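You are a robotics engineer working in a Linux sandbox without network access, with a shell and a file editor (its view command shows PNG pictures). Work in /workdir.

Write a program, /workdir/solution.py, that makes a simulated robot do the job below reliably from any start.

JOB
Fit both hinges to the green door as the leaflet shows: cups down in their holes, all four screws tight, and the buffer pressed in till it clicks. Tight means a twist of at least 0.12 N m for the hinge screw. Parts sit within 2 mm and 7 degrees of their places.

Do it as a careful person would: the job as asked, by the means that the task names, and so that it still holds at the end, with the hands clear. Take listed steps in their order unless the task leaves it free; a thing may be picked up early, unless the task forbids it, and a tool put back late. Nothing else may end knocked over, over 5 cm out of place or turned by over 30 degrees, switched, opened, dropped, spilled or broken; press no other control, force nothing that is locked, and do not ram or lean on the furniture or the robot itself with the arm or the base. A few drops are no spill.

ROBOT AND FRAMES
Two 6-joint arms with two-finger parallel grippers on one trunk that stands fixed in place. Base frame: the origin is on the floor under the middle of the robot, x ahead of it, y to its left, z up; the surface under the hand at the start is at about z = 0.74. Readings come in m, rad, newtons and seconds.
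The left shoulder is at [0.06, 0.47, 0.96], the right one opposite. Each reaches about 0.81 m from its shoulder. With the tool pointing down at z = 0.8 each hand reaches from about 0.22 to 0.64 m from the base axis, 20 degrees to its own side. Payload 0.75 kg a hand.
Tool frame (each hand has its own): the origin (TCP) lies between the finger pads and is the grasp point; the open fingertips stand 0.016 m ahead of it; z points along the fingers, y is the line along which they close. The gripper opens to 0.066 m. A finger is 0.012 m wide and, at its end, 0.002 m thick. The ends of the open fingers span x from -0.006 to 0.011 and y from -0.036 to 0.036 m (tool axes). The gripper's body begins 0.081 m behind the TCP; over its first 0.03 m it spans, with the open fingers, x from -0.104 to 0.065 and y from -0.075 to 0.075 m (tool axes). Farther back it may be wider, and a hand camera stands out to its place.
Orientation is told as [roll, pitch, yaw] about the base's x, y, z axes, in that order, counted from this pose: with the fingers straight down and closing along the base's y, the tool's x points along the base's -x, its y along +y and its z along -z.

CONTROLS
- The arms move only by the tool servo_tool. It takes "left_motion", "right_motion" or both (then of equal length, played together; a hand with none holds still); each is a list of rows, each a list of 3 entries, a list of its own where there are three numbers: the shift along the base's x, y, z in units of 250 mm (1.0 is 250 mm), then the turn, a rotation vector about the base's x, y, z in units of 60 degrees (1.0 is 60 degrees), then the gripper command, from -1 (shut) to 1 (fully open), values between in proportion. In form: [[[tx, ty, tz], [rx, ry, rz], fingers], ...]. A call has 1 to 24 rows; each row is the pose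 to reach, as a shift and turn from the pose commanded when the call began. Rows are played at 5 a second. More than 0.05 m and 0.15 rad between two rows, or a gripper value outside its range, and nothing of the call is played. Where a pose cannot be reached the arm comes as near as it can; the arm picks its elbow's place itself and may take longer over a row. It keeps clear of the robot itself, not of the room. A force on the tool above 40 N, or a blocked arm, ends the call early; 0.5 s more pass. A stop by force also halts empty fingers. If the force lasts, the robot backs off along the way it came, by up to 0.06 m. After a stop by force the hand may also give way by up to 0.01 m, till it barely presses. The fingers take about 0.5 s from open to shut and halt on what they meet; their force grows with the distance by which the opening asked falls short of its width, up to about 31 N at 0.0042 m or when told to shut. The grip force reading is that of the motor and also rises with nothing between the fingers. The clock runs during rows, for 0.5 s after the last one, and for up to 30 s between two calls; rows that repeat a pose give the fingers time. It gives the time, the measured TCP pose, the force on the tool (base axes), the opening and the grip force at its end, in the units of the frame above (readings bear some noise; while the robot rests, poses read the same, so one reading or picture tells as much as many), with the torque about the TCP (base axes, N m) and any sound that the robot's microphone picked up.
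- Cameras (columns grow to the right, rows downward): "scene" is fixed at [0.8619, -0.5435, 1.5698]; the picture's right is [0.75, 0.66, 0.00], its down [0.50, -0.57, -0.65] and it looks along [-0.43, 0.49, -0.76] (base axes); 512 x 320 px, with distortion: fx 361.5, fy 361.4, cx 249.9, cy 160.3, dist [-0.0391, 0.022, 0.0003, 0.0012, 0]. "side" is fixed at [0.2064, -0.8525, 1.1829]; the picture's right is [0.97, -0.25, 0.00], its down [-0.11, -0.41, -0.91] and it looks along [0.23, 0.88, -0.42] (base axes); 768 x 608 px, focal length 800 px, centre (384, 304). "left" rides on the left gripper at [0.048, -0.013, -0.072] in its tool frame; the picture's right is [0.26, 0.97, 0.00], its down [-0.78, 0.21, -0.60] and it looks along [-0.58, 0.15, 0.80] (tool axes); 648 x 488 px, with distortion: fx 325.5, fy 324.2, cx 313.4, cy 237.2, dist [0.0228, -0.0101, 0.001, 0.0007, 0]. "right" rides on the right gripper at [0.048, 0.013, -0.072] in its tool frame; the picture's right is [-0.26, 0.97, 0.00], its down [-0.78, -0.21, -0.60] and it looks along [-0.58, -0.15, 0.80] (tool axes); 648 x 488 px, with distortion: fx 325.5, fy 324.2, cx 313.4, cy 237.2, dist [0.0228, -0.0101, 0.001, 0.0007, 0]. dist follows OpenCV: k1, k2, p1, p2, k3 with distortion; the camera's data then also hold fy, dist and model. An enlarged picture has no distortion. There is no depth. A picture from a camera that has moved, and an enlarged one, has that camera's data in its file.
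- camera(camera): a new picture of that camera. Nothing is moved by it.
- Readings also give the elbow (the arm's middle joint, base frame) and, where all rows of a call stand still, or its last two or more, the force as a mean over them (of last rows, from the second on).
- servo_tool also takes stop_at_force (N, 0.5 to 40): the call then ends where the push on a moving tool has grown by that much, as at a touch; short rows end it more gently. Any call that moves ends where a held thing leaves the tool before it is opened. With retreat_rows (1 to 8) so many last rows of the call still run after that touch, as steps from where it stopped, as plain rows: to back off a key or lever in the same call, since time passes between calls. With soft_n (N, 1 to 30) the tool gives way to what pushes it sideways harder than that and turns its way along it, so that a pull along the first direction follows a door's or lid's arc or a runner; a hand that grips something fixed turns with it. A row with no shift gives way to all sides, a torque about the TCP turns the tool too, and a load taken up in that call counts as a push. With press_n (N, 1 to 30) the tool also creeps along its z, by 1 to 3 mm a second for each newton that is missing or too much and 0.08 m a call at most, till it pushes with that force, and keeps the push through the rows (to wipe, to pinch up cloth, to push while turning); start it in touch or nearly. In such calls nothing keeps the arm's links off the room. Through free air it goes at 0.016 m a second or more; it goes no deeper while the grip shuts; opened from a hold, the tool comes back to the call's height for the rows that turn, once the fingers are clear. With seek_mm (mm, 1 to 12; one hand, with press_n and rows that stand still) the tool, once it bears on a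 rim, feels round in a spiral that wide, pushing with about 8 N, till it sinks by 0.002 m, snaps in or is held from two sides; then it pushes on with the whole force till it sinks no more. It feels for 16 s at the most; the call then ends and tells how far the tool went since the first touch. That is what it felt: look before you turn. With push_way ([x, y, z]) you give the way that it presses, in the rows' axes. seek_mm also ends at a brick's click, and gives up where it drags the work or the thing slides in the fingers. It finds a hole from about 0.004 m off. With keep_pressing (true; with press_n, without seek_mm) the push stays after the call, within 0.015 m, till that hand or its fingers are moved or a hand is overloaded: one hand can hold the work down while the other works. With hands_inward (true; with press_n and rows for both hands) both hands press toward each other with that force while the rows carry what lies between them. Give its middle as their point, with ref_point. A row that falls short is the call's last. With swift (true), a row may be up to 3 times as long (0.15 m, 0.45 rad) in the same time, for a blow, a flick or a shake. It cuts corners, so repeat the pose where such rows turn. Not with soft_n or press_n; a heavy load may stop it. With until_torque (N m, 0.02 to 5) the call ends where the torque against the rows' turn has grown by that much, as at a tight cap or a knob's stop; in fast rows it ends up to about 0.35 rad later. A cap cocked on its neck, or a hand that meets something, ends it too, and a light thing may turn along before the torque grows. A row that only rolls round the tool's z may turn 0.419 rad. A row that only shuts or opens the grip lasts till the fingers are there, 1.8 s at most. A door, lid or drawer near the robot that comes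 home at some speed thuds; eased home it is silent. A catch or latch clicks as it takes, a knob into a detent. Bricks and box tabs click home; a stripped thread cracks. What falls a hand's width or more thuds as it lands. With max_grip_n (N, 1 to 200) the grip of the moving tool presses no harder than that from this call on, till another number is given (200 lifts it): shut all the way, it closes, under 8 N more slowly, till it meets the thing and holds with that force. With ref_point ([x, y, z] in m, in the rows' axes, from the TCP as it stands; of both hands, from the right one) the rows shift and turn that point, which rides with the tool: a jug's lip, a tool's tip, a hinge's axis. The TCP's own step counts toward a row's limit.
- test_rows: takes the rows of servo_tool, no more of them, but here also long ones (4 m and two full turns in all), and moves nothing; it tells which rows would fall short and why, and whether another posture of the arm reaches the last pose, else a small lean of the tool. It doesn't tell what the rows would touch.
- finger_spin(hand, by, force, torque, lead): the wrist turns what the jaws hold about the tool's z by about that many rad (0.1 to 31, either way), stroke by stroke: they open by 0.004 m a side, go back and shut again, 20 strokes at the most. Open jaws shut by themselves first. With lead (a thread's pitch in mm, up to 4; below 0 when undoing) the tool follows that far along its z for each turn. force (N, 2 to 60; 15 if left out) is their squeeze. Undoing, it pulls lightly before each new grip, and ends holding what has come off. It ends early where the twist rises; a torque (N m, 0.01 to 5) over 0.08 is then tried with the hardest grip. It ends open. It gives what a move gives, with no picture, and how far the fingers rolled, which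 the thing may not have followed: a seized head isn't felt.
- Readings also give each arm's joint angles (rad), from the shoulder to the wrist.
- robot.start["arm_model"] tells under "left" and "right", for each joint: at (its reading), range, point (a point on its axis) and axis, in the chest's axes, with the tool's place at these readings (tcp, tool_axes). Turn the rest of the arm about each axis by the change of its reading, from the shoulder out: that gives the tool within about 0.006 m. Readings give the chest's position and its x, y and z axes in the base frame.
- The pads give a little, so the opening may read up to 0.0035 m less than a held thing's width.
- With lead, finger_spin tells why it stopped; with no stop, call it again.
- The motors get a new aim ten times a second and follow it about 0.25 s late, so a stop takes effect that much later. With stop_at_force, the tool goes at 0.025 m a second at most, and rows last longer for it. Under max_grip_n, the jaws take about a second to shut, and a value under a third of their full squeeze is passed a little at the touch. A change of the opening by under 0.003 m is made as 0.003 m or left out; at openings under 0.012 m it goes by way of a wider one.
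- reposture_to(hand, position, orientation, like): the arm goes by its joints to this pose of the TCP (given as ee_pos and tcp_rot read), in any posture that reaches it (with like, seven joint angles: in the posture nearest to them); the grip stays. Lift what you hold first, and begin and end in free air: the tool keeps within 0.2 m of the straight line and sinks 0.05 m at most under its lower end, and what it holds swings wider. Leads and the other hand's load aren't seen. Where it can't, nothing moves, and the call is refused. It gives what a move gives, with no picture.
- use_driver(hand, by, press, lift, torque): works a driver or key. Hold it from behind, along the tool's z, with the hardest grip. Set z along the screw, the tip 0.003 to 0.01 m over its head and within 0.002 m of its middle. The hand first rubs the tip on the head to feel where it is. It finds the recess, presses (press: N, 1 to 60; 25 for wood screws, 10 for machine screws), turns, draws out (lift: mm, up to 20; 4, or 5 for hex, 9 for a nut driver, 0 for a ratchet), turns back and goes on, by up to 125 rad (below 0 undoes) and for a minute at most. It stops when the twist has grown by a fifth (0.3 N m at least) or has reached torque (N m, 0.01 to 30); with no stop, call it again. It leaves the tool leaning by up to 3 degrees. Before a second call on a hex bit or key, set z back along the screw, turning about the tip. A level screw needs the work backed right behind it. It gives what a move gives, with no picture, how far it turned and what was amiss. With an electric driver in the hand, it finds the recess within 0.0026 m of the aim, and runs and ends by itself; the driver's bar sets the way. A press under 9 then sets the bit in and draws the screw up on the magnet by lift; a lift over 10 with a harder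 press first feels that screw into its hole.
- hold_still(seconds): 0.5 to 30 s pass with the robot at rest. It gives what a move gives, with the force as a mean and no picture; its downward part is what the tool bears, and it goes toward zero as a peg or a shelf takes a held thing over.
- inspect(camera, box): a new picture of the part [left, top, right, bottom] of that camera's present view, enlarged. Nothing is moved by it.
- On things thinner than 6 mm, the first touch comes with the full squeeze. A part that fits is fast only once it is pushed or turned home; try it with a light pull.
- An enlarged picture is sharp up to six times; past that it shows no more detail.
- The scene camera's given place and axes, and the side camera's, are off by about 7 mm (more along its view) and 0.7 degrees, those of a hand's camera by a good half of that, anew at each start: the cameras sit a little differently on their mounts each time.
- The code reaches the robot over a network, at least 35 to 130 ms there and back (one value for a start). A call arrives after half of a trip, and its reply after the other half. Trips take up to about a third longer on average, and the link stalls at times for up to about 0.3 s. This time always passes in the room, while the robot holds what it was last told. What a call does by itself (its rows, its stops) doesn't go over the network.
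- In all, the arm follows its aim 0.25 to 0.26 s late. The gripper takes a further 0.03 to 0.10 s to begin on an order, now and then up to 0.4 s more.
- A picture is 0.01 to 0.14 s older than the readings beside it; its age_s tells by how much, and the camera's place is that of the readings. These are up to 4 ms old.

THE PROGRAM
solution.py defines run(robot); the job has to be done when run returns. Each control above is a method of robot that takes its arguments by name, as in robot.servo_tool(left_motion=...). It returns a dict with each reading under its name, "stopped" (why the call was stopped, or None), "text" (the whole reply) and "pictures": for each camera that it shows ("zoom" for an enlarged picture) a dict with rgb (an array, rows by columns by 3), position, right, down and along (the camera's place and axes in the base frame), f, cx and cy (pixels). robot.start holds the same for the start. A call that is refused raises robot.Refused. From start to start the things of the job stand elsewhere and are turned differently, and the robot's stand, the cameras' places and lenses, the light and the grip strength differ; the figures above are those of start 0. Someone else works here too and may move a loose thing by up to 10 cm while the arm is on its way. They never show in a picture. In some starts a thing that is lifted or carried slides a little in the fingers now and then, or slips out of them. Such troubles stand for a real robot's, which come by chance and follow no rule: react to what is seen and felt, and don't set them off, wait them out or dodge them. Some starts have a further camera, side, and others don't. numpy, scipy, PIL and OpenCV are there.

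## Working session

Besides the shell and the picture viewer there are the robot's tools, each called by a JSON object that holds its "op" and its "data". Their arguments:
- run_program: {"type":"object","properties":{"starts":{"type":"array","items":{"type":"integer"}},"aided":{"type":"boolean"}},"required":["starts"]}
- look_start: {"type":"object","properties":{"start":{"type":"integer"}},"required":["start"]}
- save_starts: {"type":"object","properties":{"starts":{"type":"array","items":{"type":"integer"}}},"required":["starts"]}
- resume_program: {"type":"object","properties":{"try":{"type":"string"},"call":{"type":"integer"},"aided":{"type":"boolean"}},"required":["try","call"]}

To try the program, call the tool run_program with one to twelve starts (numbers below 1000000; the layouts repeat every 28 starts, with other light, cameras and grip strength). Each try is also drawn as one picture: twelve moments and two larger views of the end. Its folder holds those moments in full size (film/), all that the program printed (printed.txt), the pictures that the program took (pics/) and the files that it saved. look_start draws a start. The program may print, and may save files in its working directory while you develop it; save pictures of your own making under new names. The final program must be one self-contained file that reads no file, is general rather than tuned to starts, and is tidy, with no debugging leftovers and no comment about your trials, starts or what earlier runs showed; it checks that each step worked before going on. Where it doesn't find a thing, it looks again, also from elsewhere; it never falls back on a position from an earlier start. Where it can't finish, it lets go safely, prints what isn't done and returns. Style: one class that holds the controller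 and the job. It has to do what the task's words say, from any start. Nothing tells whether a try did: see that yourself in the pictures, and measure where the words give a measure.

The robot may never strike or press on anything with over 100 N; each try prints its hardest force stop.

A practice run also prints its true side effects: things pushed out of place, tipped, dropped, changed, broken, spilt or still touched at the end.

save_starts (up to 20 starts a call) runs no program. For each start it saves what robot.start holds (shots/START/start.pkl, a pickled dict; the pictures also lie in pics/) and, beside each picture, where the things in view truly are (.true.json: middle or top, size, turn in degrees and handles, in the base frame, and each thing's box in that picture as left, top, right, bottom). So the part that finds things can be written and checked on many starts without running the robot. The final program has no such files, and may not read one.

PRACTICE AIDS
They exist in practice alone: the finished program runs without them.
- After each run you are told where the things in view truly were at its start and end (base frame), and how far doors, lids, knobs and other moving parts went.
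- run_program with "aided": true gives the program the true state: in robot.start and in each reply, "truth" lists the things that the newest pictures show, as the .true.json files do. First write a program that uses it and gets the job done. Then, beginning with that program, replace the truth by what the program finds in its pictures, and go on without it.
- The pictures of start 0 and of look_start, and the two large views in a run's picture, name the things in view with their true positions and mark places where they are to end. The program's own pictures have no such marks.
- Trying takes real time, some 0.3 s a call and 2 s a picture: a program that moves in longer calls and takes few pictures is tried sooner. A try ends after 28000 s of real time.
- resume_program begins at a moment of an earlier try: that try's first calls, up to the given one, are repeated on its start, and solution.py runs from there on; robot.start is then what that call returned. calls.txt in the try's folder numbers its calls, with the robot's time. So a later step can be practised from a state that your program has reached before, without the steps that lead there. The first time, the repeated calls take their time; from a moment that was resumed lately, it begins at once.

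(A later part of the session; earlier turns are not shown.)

View /workdir/tmp/b.png

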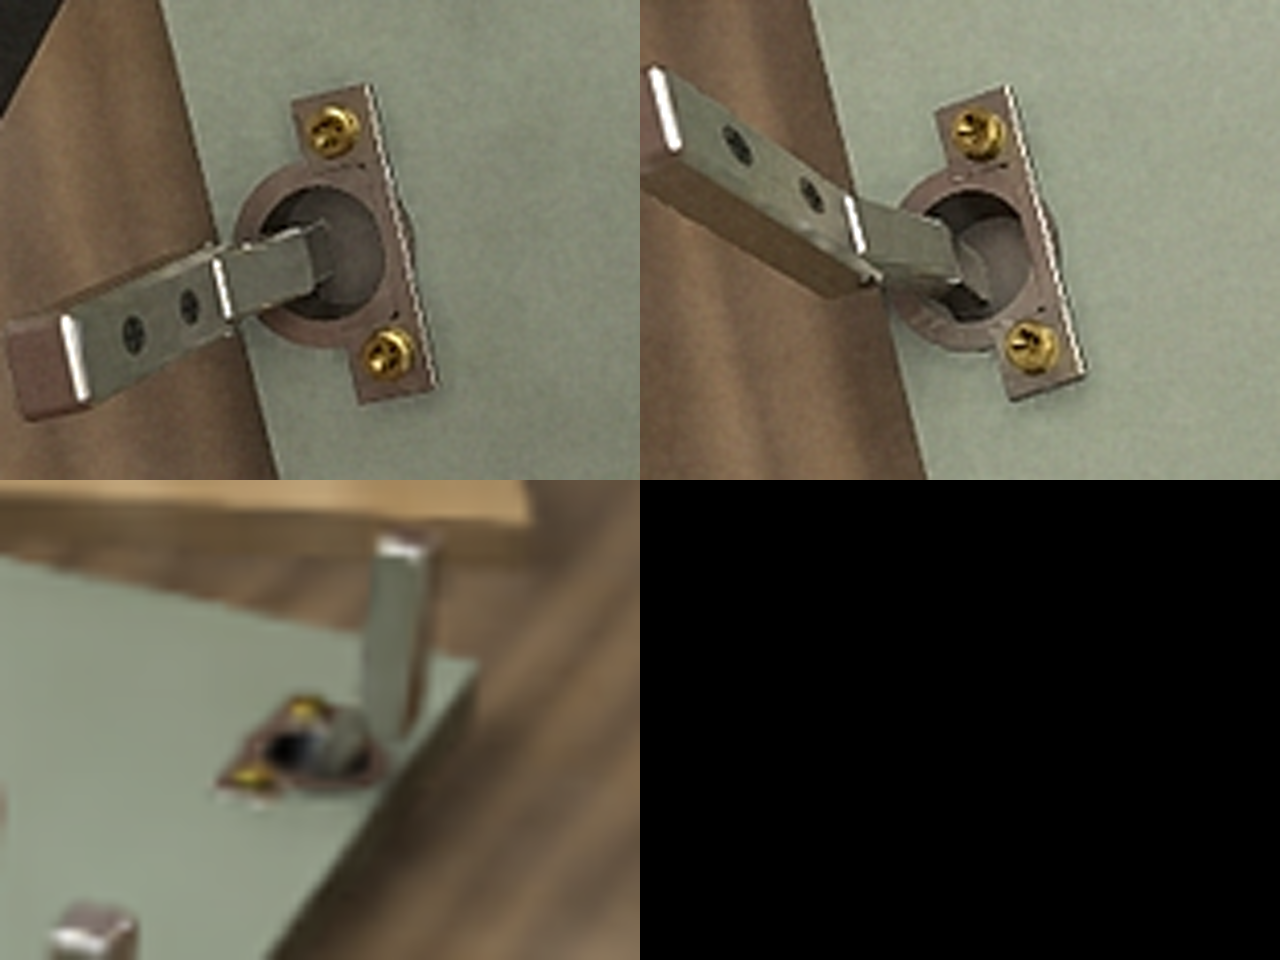

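{"op": "run_program", "data": {"starts": [1042,1043,1044,1045,1046,1047,1048,1049]}}

```text
start 1042: the program ran to its end; ended at 1445 s after 596 calls; force stops 0; side effects: none; picture: runs/072_start1042/film.png
truly, at the start (base frame, m): concealed hinge middle [0.468, 0.26, 0.786], turned -94.0 degrees; concealed hinge middle [0.624, 0.382, 0.763], turned -35.0 degrees; hinge screw middle [0.337, -0.116, 0.744], turned -61.0 degrees; hinge screw middle [0.346, -0.353, 0.744], turned 119.0 degrees; hinge screw middle [0.666, -0.303, 0.744], turned -62.0 degrees; hinge screw middle [0.414, -0.284, 0.744], turned -88.0 degrees; door buffer middle [0.34, -0.427, 0.748], turned -60.0 degrees; electric cross screwdriver middle [0.571, -0.39, 0.899], turned -82.0 degrees; screw block middle [0.445, -0.35, 0.749], turned -90.0 degrees; wall unit door middle [0.505, -0.05, 0.749], turned -90.0 degrees; way bar (green end pushed in: it drives in; red: o middle [0.566, -0.39, 0.848], slid to 0.005 (shut -0.005, open 0.005); electric cross screwdriver shaft middle [0.572, -0.39, 0.795], turned to -0.0 degrees (shut 0.0, open 360.0); cross screwdriver middle [0.583, -0.473, 0.841], turned -82.0 degrees; tool block middle [0.578, -0.432, 0.775], turned -82.0 degrees; hinge block middle [0.591, 0.248, 0.749], turned -86.0 degrees
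truly, at the end (base frame, m): concealed hinge middle [0.622, -0.161, 0.789], turned -90.0 degrees; concealed hinge middle [0.618, 0.069, 0.789], turned -90.0 degrees; hinge screw middle [0.606, 0.045, 0.755], turned 12.0 degrees; hinge screw middle [0.609, -0.137, 0.755], turned 91.0 degrees; hinge screw middle [0.61, -0.185, 0.755], turned 173.0 degrees; hinge screw middle [0.605, 0.093, 0.766], turned 150.0 degrees; door buffer middle [0.34, -0.427, 0.748], turned -60.0 degrees; electric cross screwdriver middle [0.571, -0.392, 0.899], turned -67.0 degrees; screw block middle [0.445, -0.35, 0.749], turned -90.0 degrees; cross screwdriver middle [0.583, -0.472, 0.841], turned -83.0 degrees; way bar (green end pushed in: it drives in; red: o middle [0.567, -0.392, 0.848], slid to 0.005 (shut -0.005, open 0.005); electric cross screwdriver shaft middle [0.572, -0.389, 0.795], turned to -5943.7 degrees (shut 0.0, open 360.0); tool block middle [0.578, -0.431, 0.775], turned -83.0 degrees
truly, parts that move: way bar (green end pushed in: it drives in; red: o slides from -5 (shut) to 5 (open) mm: 5 at the start, 5 to 5 on the way, 5 at the end; electric cross screwdriver shaft turns from 0 (shut) to 360 (open) degrees: -0 at the start, -5943.8 to -0 on the way, -5943.7 at the end
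0 s: find the parts and the tools
254 s: fit hinge 1
375 s: fit hinge 2
490 s: set screw 3
622 s: set screw 1
701 s: see whether a screw is in its hole
742 s: set screw 1
  trouble: the door is not where it was
802 s: find the door
820 s: see whether a hinge is in its hole
883 s: fit hinge 1
984 s: set screw 1
1050 s: set screw 4
1181 s: set screw 2
1256 s: tighten screw 1
1325 s: tighten screw 2
1356 s: tighten screw 3
1397 s: tighten screw 4
  trouble: there is no room to lay the driver down
1400 s: tighten screw 4
  trouble: there is no room to lay the driver down
1400 s: tighten screw 4
  trouble: there is no room to lay the driver down
1400 s: tighten screw 4
  trouble: there is no room to lay the driver down
1400 s: tighten screw 4
  trouble: there is no room to lay the driver down
1400 s: tighten screw 4
  trouble: there is no room to lay the driver down
1400 s: tighten screw 4
  trouble: there is no room to lay the driver down
1400 s: tighten screw 4
  trouble: there is no room to lay the driver down
1400 s: tighten screw 4
  trouble: there is no room to lay the driver down
1400 s: tighten screw 4
  trouble: there is no room to lay the driver down
1400 s: tighten screw 4
  trouble: there is no room to lay the driver down
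1400 s: tighten screw 4
  trouble: there is no room to lay the driver down
Not done: tighten screw 4, set the buffer, press the buffer in

start 1043: the program ran to its end; ended at 1681 s after 747 calls; force stops 1, the hardest at 40 N; side effects: none; picture: runs/072_start1043/film.png
truly, at the start (base frame, m): concealed hinge middle [0.338, 0.355, 0.783], turned -120.0 degrees; concealed hinge middle [0.636, 0.395, 0.783], turned -134.0 degrees; hinge screw middle [0.52, -0.161, 0.744], turned 73.0 degrees; hinge screw middle [0.295, 0.145, 0.744], turned 86.0 degrees; hinge screw middle [0.35, -0.314, 0.744], turned -131.0 degrees; hinge screw middle [0.476, -0.148, 0.744], turned -160.0 degrees; door buffer middle [0.276, -0.131, 0.748], turned 169.0 degrees; screw block middle [0.357, -0.179, 0.749], turned -86.0 degrees; wall unit door middle [0.455, 0.1, 0.749], turned -90.0 degrees; electric cross screwdriver middle [0.702, -0.187, 0.899], turned -111.0 degrees; cross screwdriver middle [0.674, -0.266, 0.841], turned -111.0 degrees; way bar (green end pushed in: it drives in; red: o middle [0.698, -0.186, 0.848], slid to 0.005 (shut -0.005, open 0.005)
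truly, at the end (base frame, m): concealed hinge middle [0.565, 0.22, 0.789], turned -90.0 degrees; concealed hinge middle [0.569, -0.01, 0.789], turned -88.0 degrees; hinge screw middle [0.558, -0.035, 0.755], turned 88.0 degrees; hinge screw middle [0.553, 0.195, 0.755], turned 140.0 degrees; hinge screw middle [0.557, 0.013, 0.755], turned 165.0 degrees; hinge screw middle [0.552, 0.243, 0.755], turned 2.0 degrees; door buffer middle [0.352, 0.1, 0.758], turned -93.0 degrees; hinge block middle [0.465, 0.41, 0.749], turned -90.0 degrees; screw block middle [0.357, -0.179, 0.749], turned -85.0 degrees
truly, parts that move: way bar (green end pushed in: it drives in; red: o slides from -5 (shut) to 5 (open) mm: 5 at the start, 5 to 5 on the way, 5 at the end; electric cross screwdriver shaft turns from 0 (shut) to 360 (open) degrees: -0 at the start, -12449.6 to 1.5 on the way, -12449.4 at the end
0 s: find the parts and the tools
239 s: fit hinge 1
  trouble: the hinge left the fingers
331 s: fit hinge 1
429 s: fit hinge 2
495 s: set screw 3
633 s: set screw 1
720 s: set screw 4
844 s: set screw 2
  trouble: the right arm was stopped: stopped in row 3 (right hand): the force on the tool passed its limit at 40 N (the readings are from after the stop); the commanded pose is now the measured one
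907 s: set screw 2
979 s: tighten screw 1
1089 s: tighten screw 2
  trouble: the screw has not gone down
1123 s: see whether a screw is in its hole
1178 s: set screw 2
1263 s: tighten screw 2
1331 s: tighten screw 3
1419 s: tighten screw 4
1453 s: put the driver back
1530 s: set the buffer
1640 s: press the buffer in
The hinges, their screws and the buffer are fitted.

start 1044: the program ran to its end; ended at 1691 s after 757 calls; force stops 0; side effects: none; picture: runs/072_start1044/film.png
truly, at the start (base frame, m): concealed hinge middle [0.474, 0.224, 0.783], turned 53.0 degrees; concealed hinge middle [0.647, 0.386, 0.783], turned -152.0 degrees; hinge screw middle [0.448, -0.109, 0.744], turned -135.0 degrees; hinge screw middle [0.494, -0.429, 0.744], turned -166.0 degrees; hinge screw middle [0.425, -0.01, 0.744], turned -173.0 degrees; hinge screw middle [0.581, -0.467, 0.744], turned -34.0 degrees; door buffer middle [0.633, -0.388, 0.748], turned 48.0 degrees; wall unit door middle [0.605, -0.05, 0.749], turned -90.0 degrees; screw block middle [0.545, -0.35, 0.749], turned -90.0 degrees; hinge block middle [0.615, 0.26, 0.749], turned -90.0 degrees
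truly, at the end (base frame, m): concealed hinge middle [0.71, -0.137, 0.789], turned -86.0 degrees; concealed hinge middle [0.691, 0.092, 0.789], turned -86.0 degrees; hinge screw middle [0.7, -0.162, 0.755], turned 62.0 degrees; hinge screw middle [0.677, 0.115, 0.755], turned -3.0 degrees; hinge screw middle [0.681, 0.067, 0.755], turned 39.0 degrees; hinge screw middle [0.696, -0.114, 0.755], turned 69.0 degrees; door buffer middle [0.486, -0.04, 0.758], turned -145.0 degrees; screw block middle [0.545, -0.35, 0.749], turned -90.0 degrees
truly, parts that move: way bar (green end pushed in: it drives in; red: o slides from -5 (shut) to 5 (open) mm: 5 at the start, 5 to 5 on the way, 5 at the end; electric cross screwdriver shaft turns from 0 (shut) to 360 (open) degrees: -0 at the start, -14521.4 to 0.1 on the way, -14521.4 at the end
0 s: find the parts and the tools
296 s: draw the door within reach
451 s: draw the door within reach
510 s: fit hinge 1
624 s: fit hinge 2
702 s: set screw 3
807 s: set screw 1
874 s: set screw 4
987 s: set screw 2
1061 s: tighten screw 1
1137 s: tighten screw 2
1168 s: tighten screw 3
  trouble: the screw has not gone down
1210 s: see whether a screw is in its hole
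1238 s: tighten screw 3
1316 s: tighten screw 4
1406 s: put the driver back
1489 s: shift the door back
1553 s: set the buffer
1654 s: press the buffer in
The hinges, their screws and the buffer are fitted.

start 1045: the program ran to its end; ended at 1746 s after 776 calls; force stops 0; side effects: none; picture: runs/072_start1045/film.png
truly, at the start (base frame, m): concealed hinge middle [0.367, 0.286, 0.783], turned 100.0 degrees; concealed hinge middle [0.511, 0.436, 0.783], turned 157.0 degrees; hinge screw middle [0.469, -0.432, 0.744], turned 95.0 degrees; hinge screw middle [0.401, -0.437, 0.744], turned -177.0 degrees; hinge screw middle [0.335, -0.115, 0.744], turned 168.0 degrees; hinge screw middle [0.513, -0.386, 0.744], turned -55.0 degrees; door buffer middle [0.421, -0.222, 0.748], turned 171.0 degrees; screw block middle [0.445, -0.3, 0.749], turned -90.0 degrees; electric cross screwdriver middle [0.675, -0.316, 0.899], turned -84.0 degrees; way bar (green end pushed in: it drives in; red: o middle [0.67, -0.317, 0.848], slid to 0.005 (shut -0.005, open 0.005); cross screwdriver middle [0.684, -0.399, 0.841], turned -84.0 degrees; electric cross screwdriver shaft middle [0.676, -0.316, 0.795], turned to -0.0 degrees (shut 0.0, open 360.0); wall unit door middle [0.505, 0.0, 0.749], turned -90.0 degrees; tool block middle [0.68, -0.358, 0.775], turned -84.0 degrees
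truly, at the end (base frame, m): concealed hinge middle [0.617, -0.114, 0.789], turned -90.0 degrees; concealed hinge middle [0.616, 0.116, 0.789], turned -92.0 degrees; hinge screw middle [0.604, 0.14, 0.755], turned 13.0 degrees; hinge screw middle [0.605, -0.09, 0.755], turned -17.0 degrees; hinge screw middle [0.604, 0.092, 0.755], turned 41.0 degrees; hinge screw middle [0.605, -0.138, 0.755], turned 69.0 degrees; door buffer middle [0.401, 0.0, 0.758], turned -138.0 degrees; screw block middle [0.445, -0.3, 0.749], turned -90.0 degrees; hinge block middle [0.515, 0.31, 0.749], turned -90.0 degrees
truly, parts that move: way bar (green end pushed in: it drives in; red: o slides from -5 (shut) to 5 (open) mm: 5 at the start, 5 to 5 on the way, 5 at the end; electric cross screwdriver shaft turns from 0 (shut) to 360 (open) degrees: -0 at the start, -7928 to 0.9 on the way, -7927.8 at the end
0 s: find the parts and the tools
222 s: fit hinge 1
  trouble: the hinge does not sit right
355 s: fit hinge 1
  trouble: the hinge left the fingers
479 s: fit hinge 1
606 s: fit hinge 2
685 s: set screw 3
804 s: set screw 1
886 s: set screw 4
1015 s: set screw 2
  trouble: the screw left the fingers
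1155 s: see whether a screw is in its hole
1189 s: set screw 2
1303 s: tighten screw 1
1374 s: tighten screw 2
1406 s: tighten screw 3
1503 s: tighten screw 4
1538 s: put the driver back
1616 s: set the buffer
  trouble: the buffer left the fingers
1646 s: set the buffer
1709 s: press the buffer in
The hinges, their screws and the buffer are fitted.

start 1046: the program ran to its end; ended at 2001 s after 806 calls; force stops 0; side effects: none; picture: runs/072_start1046/film.png
truly, at the start (base frame, m): concealed hinge middle [0.634, 0.4, 0.783], turned -157.0 degrees; concealed hinge middle [0.451, 0.332, 0.786], turned 4.0 degrees; hinge screw middle [0.342, -0.129, 0.744], turned 168.0 degrees; hinge screw middle [0.322, -0.281, 0.744], turned 125.0 degrees; hinge screw middle [0.36, -0.315, 0.744], turned -168.0 degrees; hinge screw middle [0.422, -0.262, 0.744], turned 104.0 degrees; door buffer middle [0.388, -0.134, 0.748], turned 157.0 degrees; electric cross screwdriver middle [0.54, -0.197, 0.899], turned -97.0 degrees; way bar (green end pushed in: it drives in; red: o middle [0.535, -0.197, 0.848], slid to 0.005 (shut -0.005, open 0.005); cross screwdriver middle [0.531, -0.281, 0.841], turned -97.0 degrees; screw block middle [0.395, -0.2, 0.749], turned -90.0 degrees; wall unit door middle [0.455, 0.1, 0.749], turned -90.0 degrees; tool block middle [0.536, -0.24, 0.775], turned -97.0 degrees
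truly, at the end (base frame, m): concealed hinge middle [0.559, 0.223, 0.789], turned -86.0 degrees; concealed hinge middle [0.569, -0.007, 0.789], turned -89.0 degrees; hinge screw middle [0.548, 0.198, 0.755], turned 34.0 degrees; hinge screw middle [0.546, 0.246, 0.755], turned -33.0 degrees; hinge screw middle [0.556, 0.017, 0.755], turned 34.0 degrees; hinge screw middle [0.558, -0.031, 0.755], turned 170.0 degrees; door buffer middle [0.349, 0.099, 0.758], turned -136.0 degrees; cross screwdriver middle [0.53, -0.281, 0.841], turned -96.0 degrees; hinge block middle [0.465, 0.41, 0.749], turned -90.0 degrees; electric cross screwdriver middle [0.541, -0.199, 0.899], turned -115.0 degrees; screw block middle [0.395, -0.2, 0.749], turned -90.0 degrees; way bar (green end pushed in: it drives in; red: o middle [0.535, -0.197, 0.849], slid to 0.005 (shut -0.005, open 0.005)
truly, parts that move: way bar (green end pushed in: it drives in; red: o slides from -5 (shut) to 5 (open) mm: 5 at the start, 5 to 5 on the way, 5 at the end; electric cross screwdriver shaft turns from 0 (shut) to 360 (open) degrees: -0 at the start, -7890 to 0.4 on the way, -7889.9 at the end
0 s: find the parts and the tools
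382 s: fit hinge 1
512 s: fit hinge 2
  trouble: the hinge left the fingers
548 s: fit hinge 2
819 s: set screw 3
  trouble: the screw does not find its hole
953 s: set screw 3
1007 s: set screw 1
  trouble: the screw does not find its hole
1166 s: set screw 1
1225 s: set screw 4
  trouble: the screw left the fingers
1273 s: set screw 4
1398 s: set screw 2
1537 s: tighten screw 1
1610 s: tighten screw 2
1644 s: tighten screw 3
1726 s: tighten screw 4
1774 s: put the driver back
1845 s: set the buffer
1963 s: press the buffer in
The hinges, their screws and the buffer are fitted.

start 1047: the program ran to its end; ended at 1563 s after 706 calls; force stops 0; side effects: none; picture: runs/072_start1047/film.png
truly, at the start (base frame, m): concealed hinge middle [0.38, 0.458, 0.762], turned 98.0 degrees; concealed hinge middle [0.679, 0.295, 0.783], turned 138.0 degrees; hinge screw middle [0.379, -0.405, 0.744], turned -116.0 degrees; hinge screw middle [0.347, -0.276, 0.744], turned 87.0 degrees; hinge screw middle [0.351, -0.228, 0.744], turned 63.0 degrees; hinge screw middle [0.38, -0.221, 0.744], turned 114.0 degrees; door buffer middle [0.449, -0.37, 0.748], turned 59.0 degrees; cross screwdriver middle [0.615, -0.392, 0.841], turned -121.0 degrees; electric cross screwdriver middle [0.657, -0.319, 0.899], turned -121.0 degrees; screw block middle [0.445, -0.3, 0.749], turned -90.0 degrees; way bar (green end pushed in: it drives in; red: o middle [0.653, -0.317, 0.848], slid to 0.005 (shut -0.005, open 0.005); electric cross screwdriver shaft middle [0.657, -0.32, 0.795], turned to -0.0 degrees (shut 0.0, open 360.0); tool block middle [0.636, -0.356, 0.775], turned -121.0 degrees; hinge block middle [0.504, 0.351, 0.749], turned -95.0 degrees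; wall unit door middle [0.505, 0.0, 0.749], turned -90.0 degrees
truly, at the end (base frame, m): concealed hinge middle [0.618, 0.115, 0.789], turned -90.0 degrees; concealed hinge middle [0.619, -0.115, 0.789], turned -89.0 degrees; hinge screw middle [0.606, -0.091, 0.755], turned 44.0 degrees; hinge screw middle [0.606, 0.139, 0.755], turned 84.0 degrees; hinge screw middle [0.607, -0.139, 0.755], turned 95.0 degrees; hinge screw middle [0.606, 0.091, 0.755], turned 59.0 degrees; door buffer middle [0.403, 0.0, 0.758], turned -92.0 degrees; screw block middle [0.445, -0.3, 0.749], turned -90.0 degrees; hinge block middle [0.504, 0.351, 0.749], turned -95.0 degrees; cross screwdriver middle [0.613, -0.392, 0.841], turned -120.0 degrees
truly, parts that move: way bar (green end pushed in: it drives in; red: o slides from -5 (shut) to 5 (open) mm: 5 at the start, 5 to 5 on the way, 5 at the end; electric cross screwdriver shaft turns from 0 (shut) to 360 (open) degrees: -0 at the start, -8076.7 to 1.1 on the way, -8076.5 at the end
0 s: find the parts and the tools
238 s: fit hinge 1
370 s: fit hinge 2
498 s: set screw 3
775 s: set screw 1
890 s: set screw 4
  trouble: the screw does not find its hole
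1025 s: set screw 4
1081 s: set screw 2
1147 s: tighten screw 1
1214 s: tighten screw 2
1247 s: tighten screw 3
1350 s: tighten screw 4
1379 s: put the driver back
1458 s: set the buffer
1521 s: press the buffer in
The hinges, their screws and the buffer are fitted.

start 1048: the program ran to its end; ended at 1397 s after 642 calls; force stops 0; side effects: none; picture: runs/072_start1048/film.png
truly, at the start (base frame, m): concealed hinge middle [0.364, 0.311, 0.783], turned 106.0 degrees; concealed hinge middle [0.763, 0.41, 0.783], turned -100.0 degrees; hinge screw middle [0.445, -0.336, 0.744], turned 180.0 degrees; hinge screw middle [0.324, -0.239, 0.744], turned -169.0 degrees; hinge screw middle [0.587, -0.297, 0.744], turned 96.0 degrees; hinge screw middle [0.374, -0.175, 0.744], turned -175.0 degrees; door buffer middle [0.56, -0.214, 0.748], turned 148.0 degrees; screw block middle [0.445, -0.25, 0.749], turned -90.0 degrees; cross screwdriver middle [0.694, -0.317, 0.841], turned -111.0 degrees; electric cross screwdriver middle [0.723, -0.239, 0.899], turned -111.0 degrees; way bar (green end pushed in: it drives in; red: o middle [0.719, -0.237, 0.848], slid to 0.005 (shut -0.005, open 0.005); tool block middle [0.709, -0.279, 0.775], turned -111.0 degrees; electric cross screwdriver shaft middle [0.724, -0.239, 0.795], turned to -0.0 degrees (shut 0.0, open 360.0); wall unit door middle [0.505, 0.05, 0.749], turned -90.0 degrees
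truly, at the end (base frame, m): concealed hinge middle [0.618, -0.064, 0.789], turned -90.0 degrees; concealed hinge middle [0.618, 0.165, 0.789], turned -91.0 degrees; hinge screw middle [0.606, -0.041, 0.755], turned 101.0 degrees; hinge screw middle [0.605, 0.189, 0.755], turned 61.0 degrees; hinge screw middle [0.606, -0.089, 0.755], turned 77.0 degrees; hinge screw middle [0.605, 0.141, 0.755], turned -156.0 degrees; door buffer middle [0.402, 0.05, 0.758], turned -173.0 degrees; hinge block middle [0.515, 0.36, 0.749], turned -90.0 degrees; screw block middle [0.445, -0.25, 0.749], turned -90.0 degrees
truly, parts that move: way bar (green end pushed in: it drives in; red: o slides from -5 (shut) to 5 (open) mm: 5 at the start, 5 to 5 on the way, 5 at the end; electric cross screwdriver shaft turns from 0 (shut) to 360 (open) degrees: -0 at the start, -7916 to -0 on the way, -7916 at the end
0 s: find the parts and the tools
229 s: fit hinge 1
355 s: fit hinge 2
  trouble: the hinge does not sit right
427 s: fit hinge 2
479 s: set screw 3
  trouble: the screw left the fingers
606 s: set screw 3
679 s: set screw 1
792 s: set screw 4
909 s: set screw 2
972 s: tighten screw 1
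1036 s: tighten screw 2
1067 s: tighten screw 3
1154 s: tighten screw 4
1186 s: put the driver back
1260 s: set the buffer
1355 s: press the buffer in
The hinges, their screws and the buffer are fitted.

start 1049: the program ran to its end; ended at 2993 s after 1293 calls; force stops 0; side effects: none; picture: runs/072_start1049/film.png
truly, at the start (base frame, m): concealed hinge middle [0.628, 0.43, 0.783], turned 177.0 degrees; concealed hinge middle [0.382, 0.347, 0.763], turned 64.0 degrees; hinge screw middle [0.587, -0.363, 0.744], turned -77.0 degrees; hinge screw middle [0.344, -0.066, 0.744], turned 97.0 degrees; hinge screw middle [0.324, -0.154, 0.744], turned -135.0 degrees; hinge screw middle [0.562, -0.257, 0.744], turned -42.0 degrees; door buffer middle [0.516, -0.365, 0.748], turned 103.0 degrees; wall unit door middle [0.505, 0.0, 0.749], turned -90.0 degrees; screw block middle [0.445, -0.3, 0.749], turned -90.0 degrees; electric cross screwdriver middle [0.724, -0.257, 0.899], turned -52.0 degrees; way bar (green end pushed in: it drives in; red: o middle [0.72, -0.26, 0.848], slid to 0.005 (shut -0.005, open 0.005); hinge block middle [0.552, 0.303, 0.749], turned -97.0 degrees; electric cross screwdriver shaft middle [0.725, -0.257, 0.795], turned to -0.0 degrees (shut 0.0, open 360.0)
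truly, at the end (base frame, m): concealed hinge middle [0.618, 0.115, 0.789], turned -90.0 degrees; concealed hinge middle [0.618, -0.115, 0.789], turned -88.0 degrees; hinge screw middle [0.616, -0.129, 0.764], turned 118.0 degrees; hinge screw middle [0.606, 0.138, 0.755], turned 32.0 degrees; hinge screw middle [0.605, -0.14, 0.755], turned 91.0 degrees; hinge screw middle [0.606, 0.09, 0.755], turned 34.0 degrees; door buffer middle [0.516, -0.365, 0.748], turned 103.0 degrees; screw block middle [0.445, -0.3, 0.749], turned -90.0 degrees
truly, parts that move: way bar (green end pushed in: it drives in; red: o slides from -5 (shut) to 5 (open) mm: 5 at the start, 5 to 5 on the way, 5 at the end; electric cross screwdriver shaft turns from 0 (shut) to 360 (open) degrees: -0 at the start, -5930.6 to 1.1 on the way, -5930.6 at the end
0 s: find the parts and the tools
281 s: fit hinge 1
398 s: fit hinge 2
511 s: set screw 3
  trouble: the screw does not come into a grip that serves
801 s: set screw 3
  trouble: the screw does not find its hole
1057 s: set screw 3
1134 s: set screw 1
1259 s: see whether a screw is in its hole
1300 s: set screw 1
  trouble: the screw does not come into a grip that serves
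1620 s: set screw 1
  trouble: the screw does not find its hole
1708 s: set screw 1
1798 s: set screw 4
2046 s: set screw 2
  trouble: a screw is not found again
2191 s: set screw 2
  trouble: a screw is not found again
2307 s: set screw 2
  trouble: a screw is not found again
2456 s: set screw 2
  trouble: the screw left the fingers
2512 s: set screw 2
  trouble: a screw is not found again
2627 s: set screw 2
  trouble: a screw is not found again
2628 s: tighten screw 1
2698 s: tighten screw 3
2801 s: tighten screw 4
2832 s: set screw 2
  trouble: a screw is not found again
2862 s: set screw 2
  trouble: a screw is not found again
2864 s: set screw 2
  trouble: a screw is not found again
2865 s: set screw 2
  trouble: a screw is not found again
2866 s: set screw 2
  trouble: a screw is not found again
2868 s: set screw 2
  trouble: a screw is not found again
Not done: set screw 2, set the buffer, press the buffer in
```

```bash
cd /workdir; wc -l src/*; grep -n "^    def \|^def \|^class " src/f_handle* src/g_job* src/e_look* | cut -c1-150
```

```text
   302 src/a_geometry.py
   310 src/b_shapes.py
   311 src/c_vision.py
   286 src/d_motion.py
   491 src/e_look.py
   313 src/f_handle.py
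   569 src/g_job.py
  2582 total
src/f_handle.py:3:    def grip_costs(self, thing, poses, lift, boxes, least=0.003, part=slice(None)):
src/f_handle.py:15:    def free_places(self, thing, attitude=None):
src/f_handle.py:28:    def prospects(self, thing, targets, lift):
src/f_handle.py:47:    def choose_grip(self, thing, from_grip):
src/f_handle.py:65:    def choose_pose(self, arm, poses, lift, extra=0.0):
src/f_handle.py:72:    def lift(self, thing):
src/f_handle.py:78:    def in_block(self, thing):
src/f_handle.py:81:    def holder(self, thing):
src/f_handle.py:84:    def take(self, thing, from_grip):
src/f_handle.py:122:    def lift_off(self, arm):
src/f_handle.py:131:    def draw_out(self, arm):
src/f_handle.py:147:    def check_hold(self, arm, picture=None):
src/f_handle.py:189:    def let_go(self, arm):
src/f_handle.py:198:    def look_at(self, arm, thing):
src/f_handle.py:209:    def set_down(self, arm, places, extra=0.0):
src/f_handle.py:237:    def set_aside(self, arm):
src/f_handle.py:248:    def carry_to(self, arm, joints):
src/f_handle.py:256:    def bring(self, thing, targets, lift, radius=0):
src/f_handle.py:279:    def prepare(self, thing):
src/f_handle.py:287:    def vantage(self, arm, posture, place, radius):
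src/f_handle.py:304:    def sight_door(self, arm, place, radius):
src/g_job.py:3:    def plan_touch(self, place, way=0 * UP, hook=False):
src/g_job.py:15:    def touch(self, place, way=0 * UP, hook=False):
src/g_job.py:23:    def in_the_way(self, way):
src/g_job.py:35:    def choose_push(self, misfit):
src/g_job.py:50:    def slide_door(self, misfit):
src/g_job.py:74:    def clear_away(self, thing):
src/g_job.py:83:    def draw_door_near(self):
src/g_job.py:87:    def reachable(self, thing, far, removed, gripped, least):
src/g_job.py:97:    def make_room(self, thing):
src/g_job.py:121:    def hoe(self, thing, hinge):
src/g_job.py:142:    def push_door_back(self):
src/g_job.py:150:    def seated(self, hinge, cup, chance=0):
src/g_job.py:169:    def hinge_fits(self, cup):
src/g_job.py:174:    def screws_in(self, cup):
src/g_job.py:177:    def fit_hinge(self, cup):
src/g_job.py:191:    def feel_for_cup(self, arm, cup):
src/g_job.py:220:    def hangs_level(self, arm):
src/g_job.py:227:    def close_up(self, arm, hole):
src/g_job.py:232:    def tip_over(self, arm, hole, level=None):
src/g_job.py:250:    def eye_over(self, hole):
src/g_job.py:256:    def stand(self, kind, hole):
src/g_job.py:280:    def feel_for_mouth(self, arm, hole, seat):
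src/g_job.py:318:    def stands(self, arm, thing):
src/g_job.py:339:    def look_again(self, thing):
src/g_job.py:355:    def aim_bit(self, arm, screw):
src/g_job.py:372:    def drive(self, hole):
src/g_job.py:421:    def free_bit(self, arm):
src/g_job.py:433:    def press_buffer(self):
src/g_job.py:453:    def stow_driver(self):
src/g_job.py:481:    def stowed(self):
src/g_job.py:486:    def next_part(self, kind, seat):
src/g_job.py:492:    def fitted(self, *kinds):
src/g_job.py:496:    def part_in(self, seat):
src/g_job.py:500:    def pending(self):
src/g_job.py:530:    def attempt(self, method, *arguments):
src/g_job.py:543:    def run(self):
src/g_job.py:555:    def finish(self):
src/g_job.py:568:def run(robot):
src/e_look.py:3:    def snapshot(self, camera, box):
src/e_look.py:8:    def picture(self, arm, point=None, size=None):
src/e_look.py:27:    def overview(self):
src/e_look.py:33:    def place_picture(self, arm, picture):
src/e_look.py:39:    def viewpoint(self, arm, point, distance, tilts, azimuths=circle(12), roll=None, chance=0.0, but=None):
src/e_look.py:53:    def look_from_above(self, point, tilts=(10, 0, 25, 40, 55), closest=0.22, **options):
src/e_look.py:64:    def add_view(self, arm, point, distance, tilts, azimuths, roll):
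src/e_look.py:70:    def calibrate(self, passes):
src/e_look.py:108:    def first_sight(self):
src/e_look.py:122:    def level(self, points, margin=0.0):
src/e_look.py:133:    def gap(self, kind, pose):
src/e_look.py:139:    def ground(self, picture, kind, pose):
src/e_look.py:144:    def suspects(self, kind, pictures, but=None):
src/e_look.py:163:    def on_table(self, points):
src/e_look.py:173:    def follow_edges(self, picture, thing, kind, pose, doubt, windows):
src/e_look.py:182:    def best_fit(self, picture, thing, poses, loose=1.0):
src/e_look.py:215:    def refine(self, picture, thing):
src/e_look.py:227:    def examine(self, arm, thing, point, again=False):
src/e_look.py:255:    def confirm(self, thing, sure=0.55):
src/e_look.py:263:    def find(self, kind, count):
src/e_look.py:284:    def on_door(self, point):
src/e_look.py:287:    def views(self):
src/e_look.py:290:    def find_furniture(self, overview):
src/e_look.py:305:    def spot_driver(self, views):
src/e_look.py:315:    def align_furniture(self):
src/e_look.py:326:    def find_driver(self, views):
src/e_look.py:344:    def find_block(self, picture, pose):
src/e_look.py:351:    def survey(self):
src/e_look.py:379:    def find_again(self, thing):
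src/e_look.py:405:    def somewhere(self):
src/e_look.py:409:    def move_door(self, pose):
src/e_look.py:417:    def fit_door(self, picture, point, loose=1.0, screens=(), level=None):
src/e_look.py:440:    def fit_flange(self, picture, hinge, door, loose, play, others):
src/e_look.py:463:    def fit_hole(self, picture, others):
src/e_look.py:474:    def find_door(self):
```

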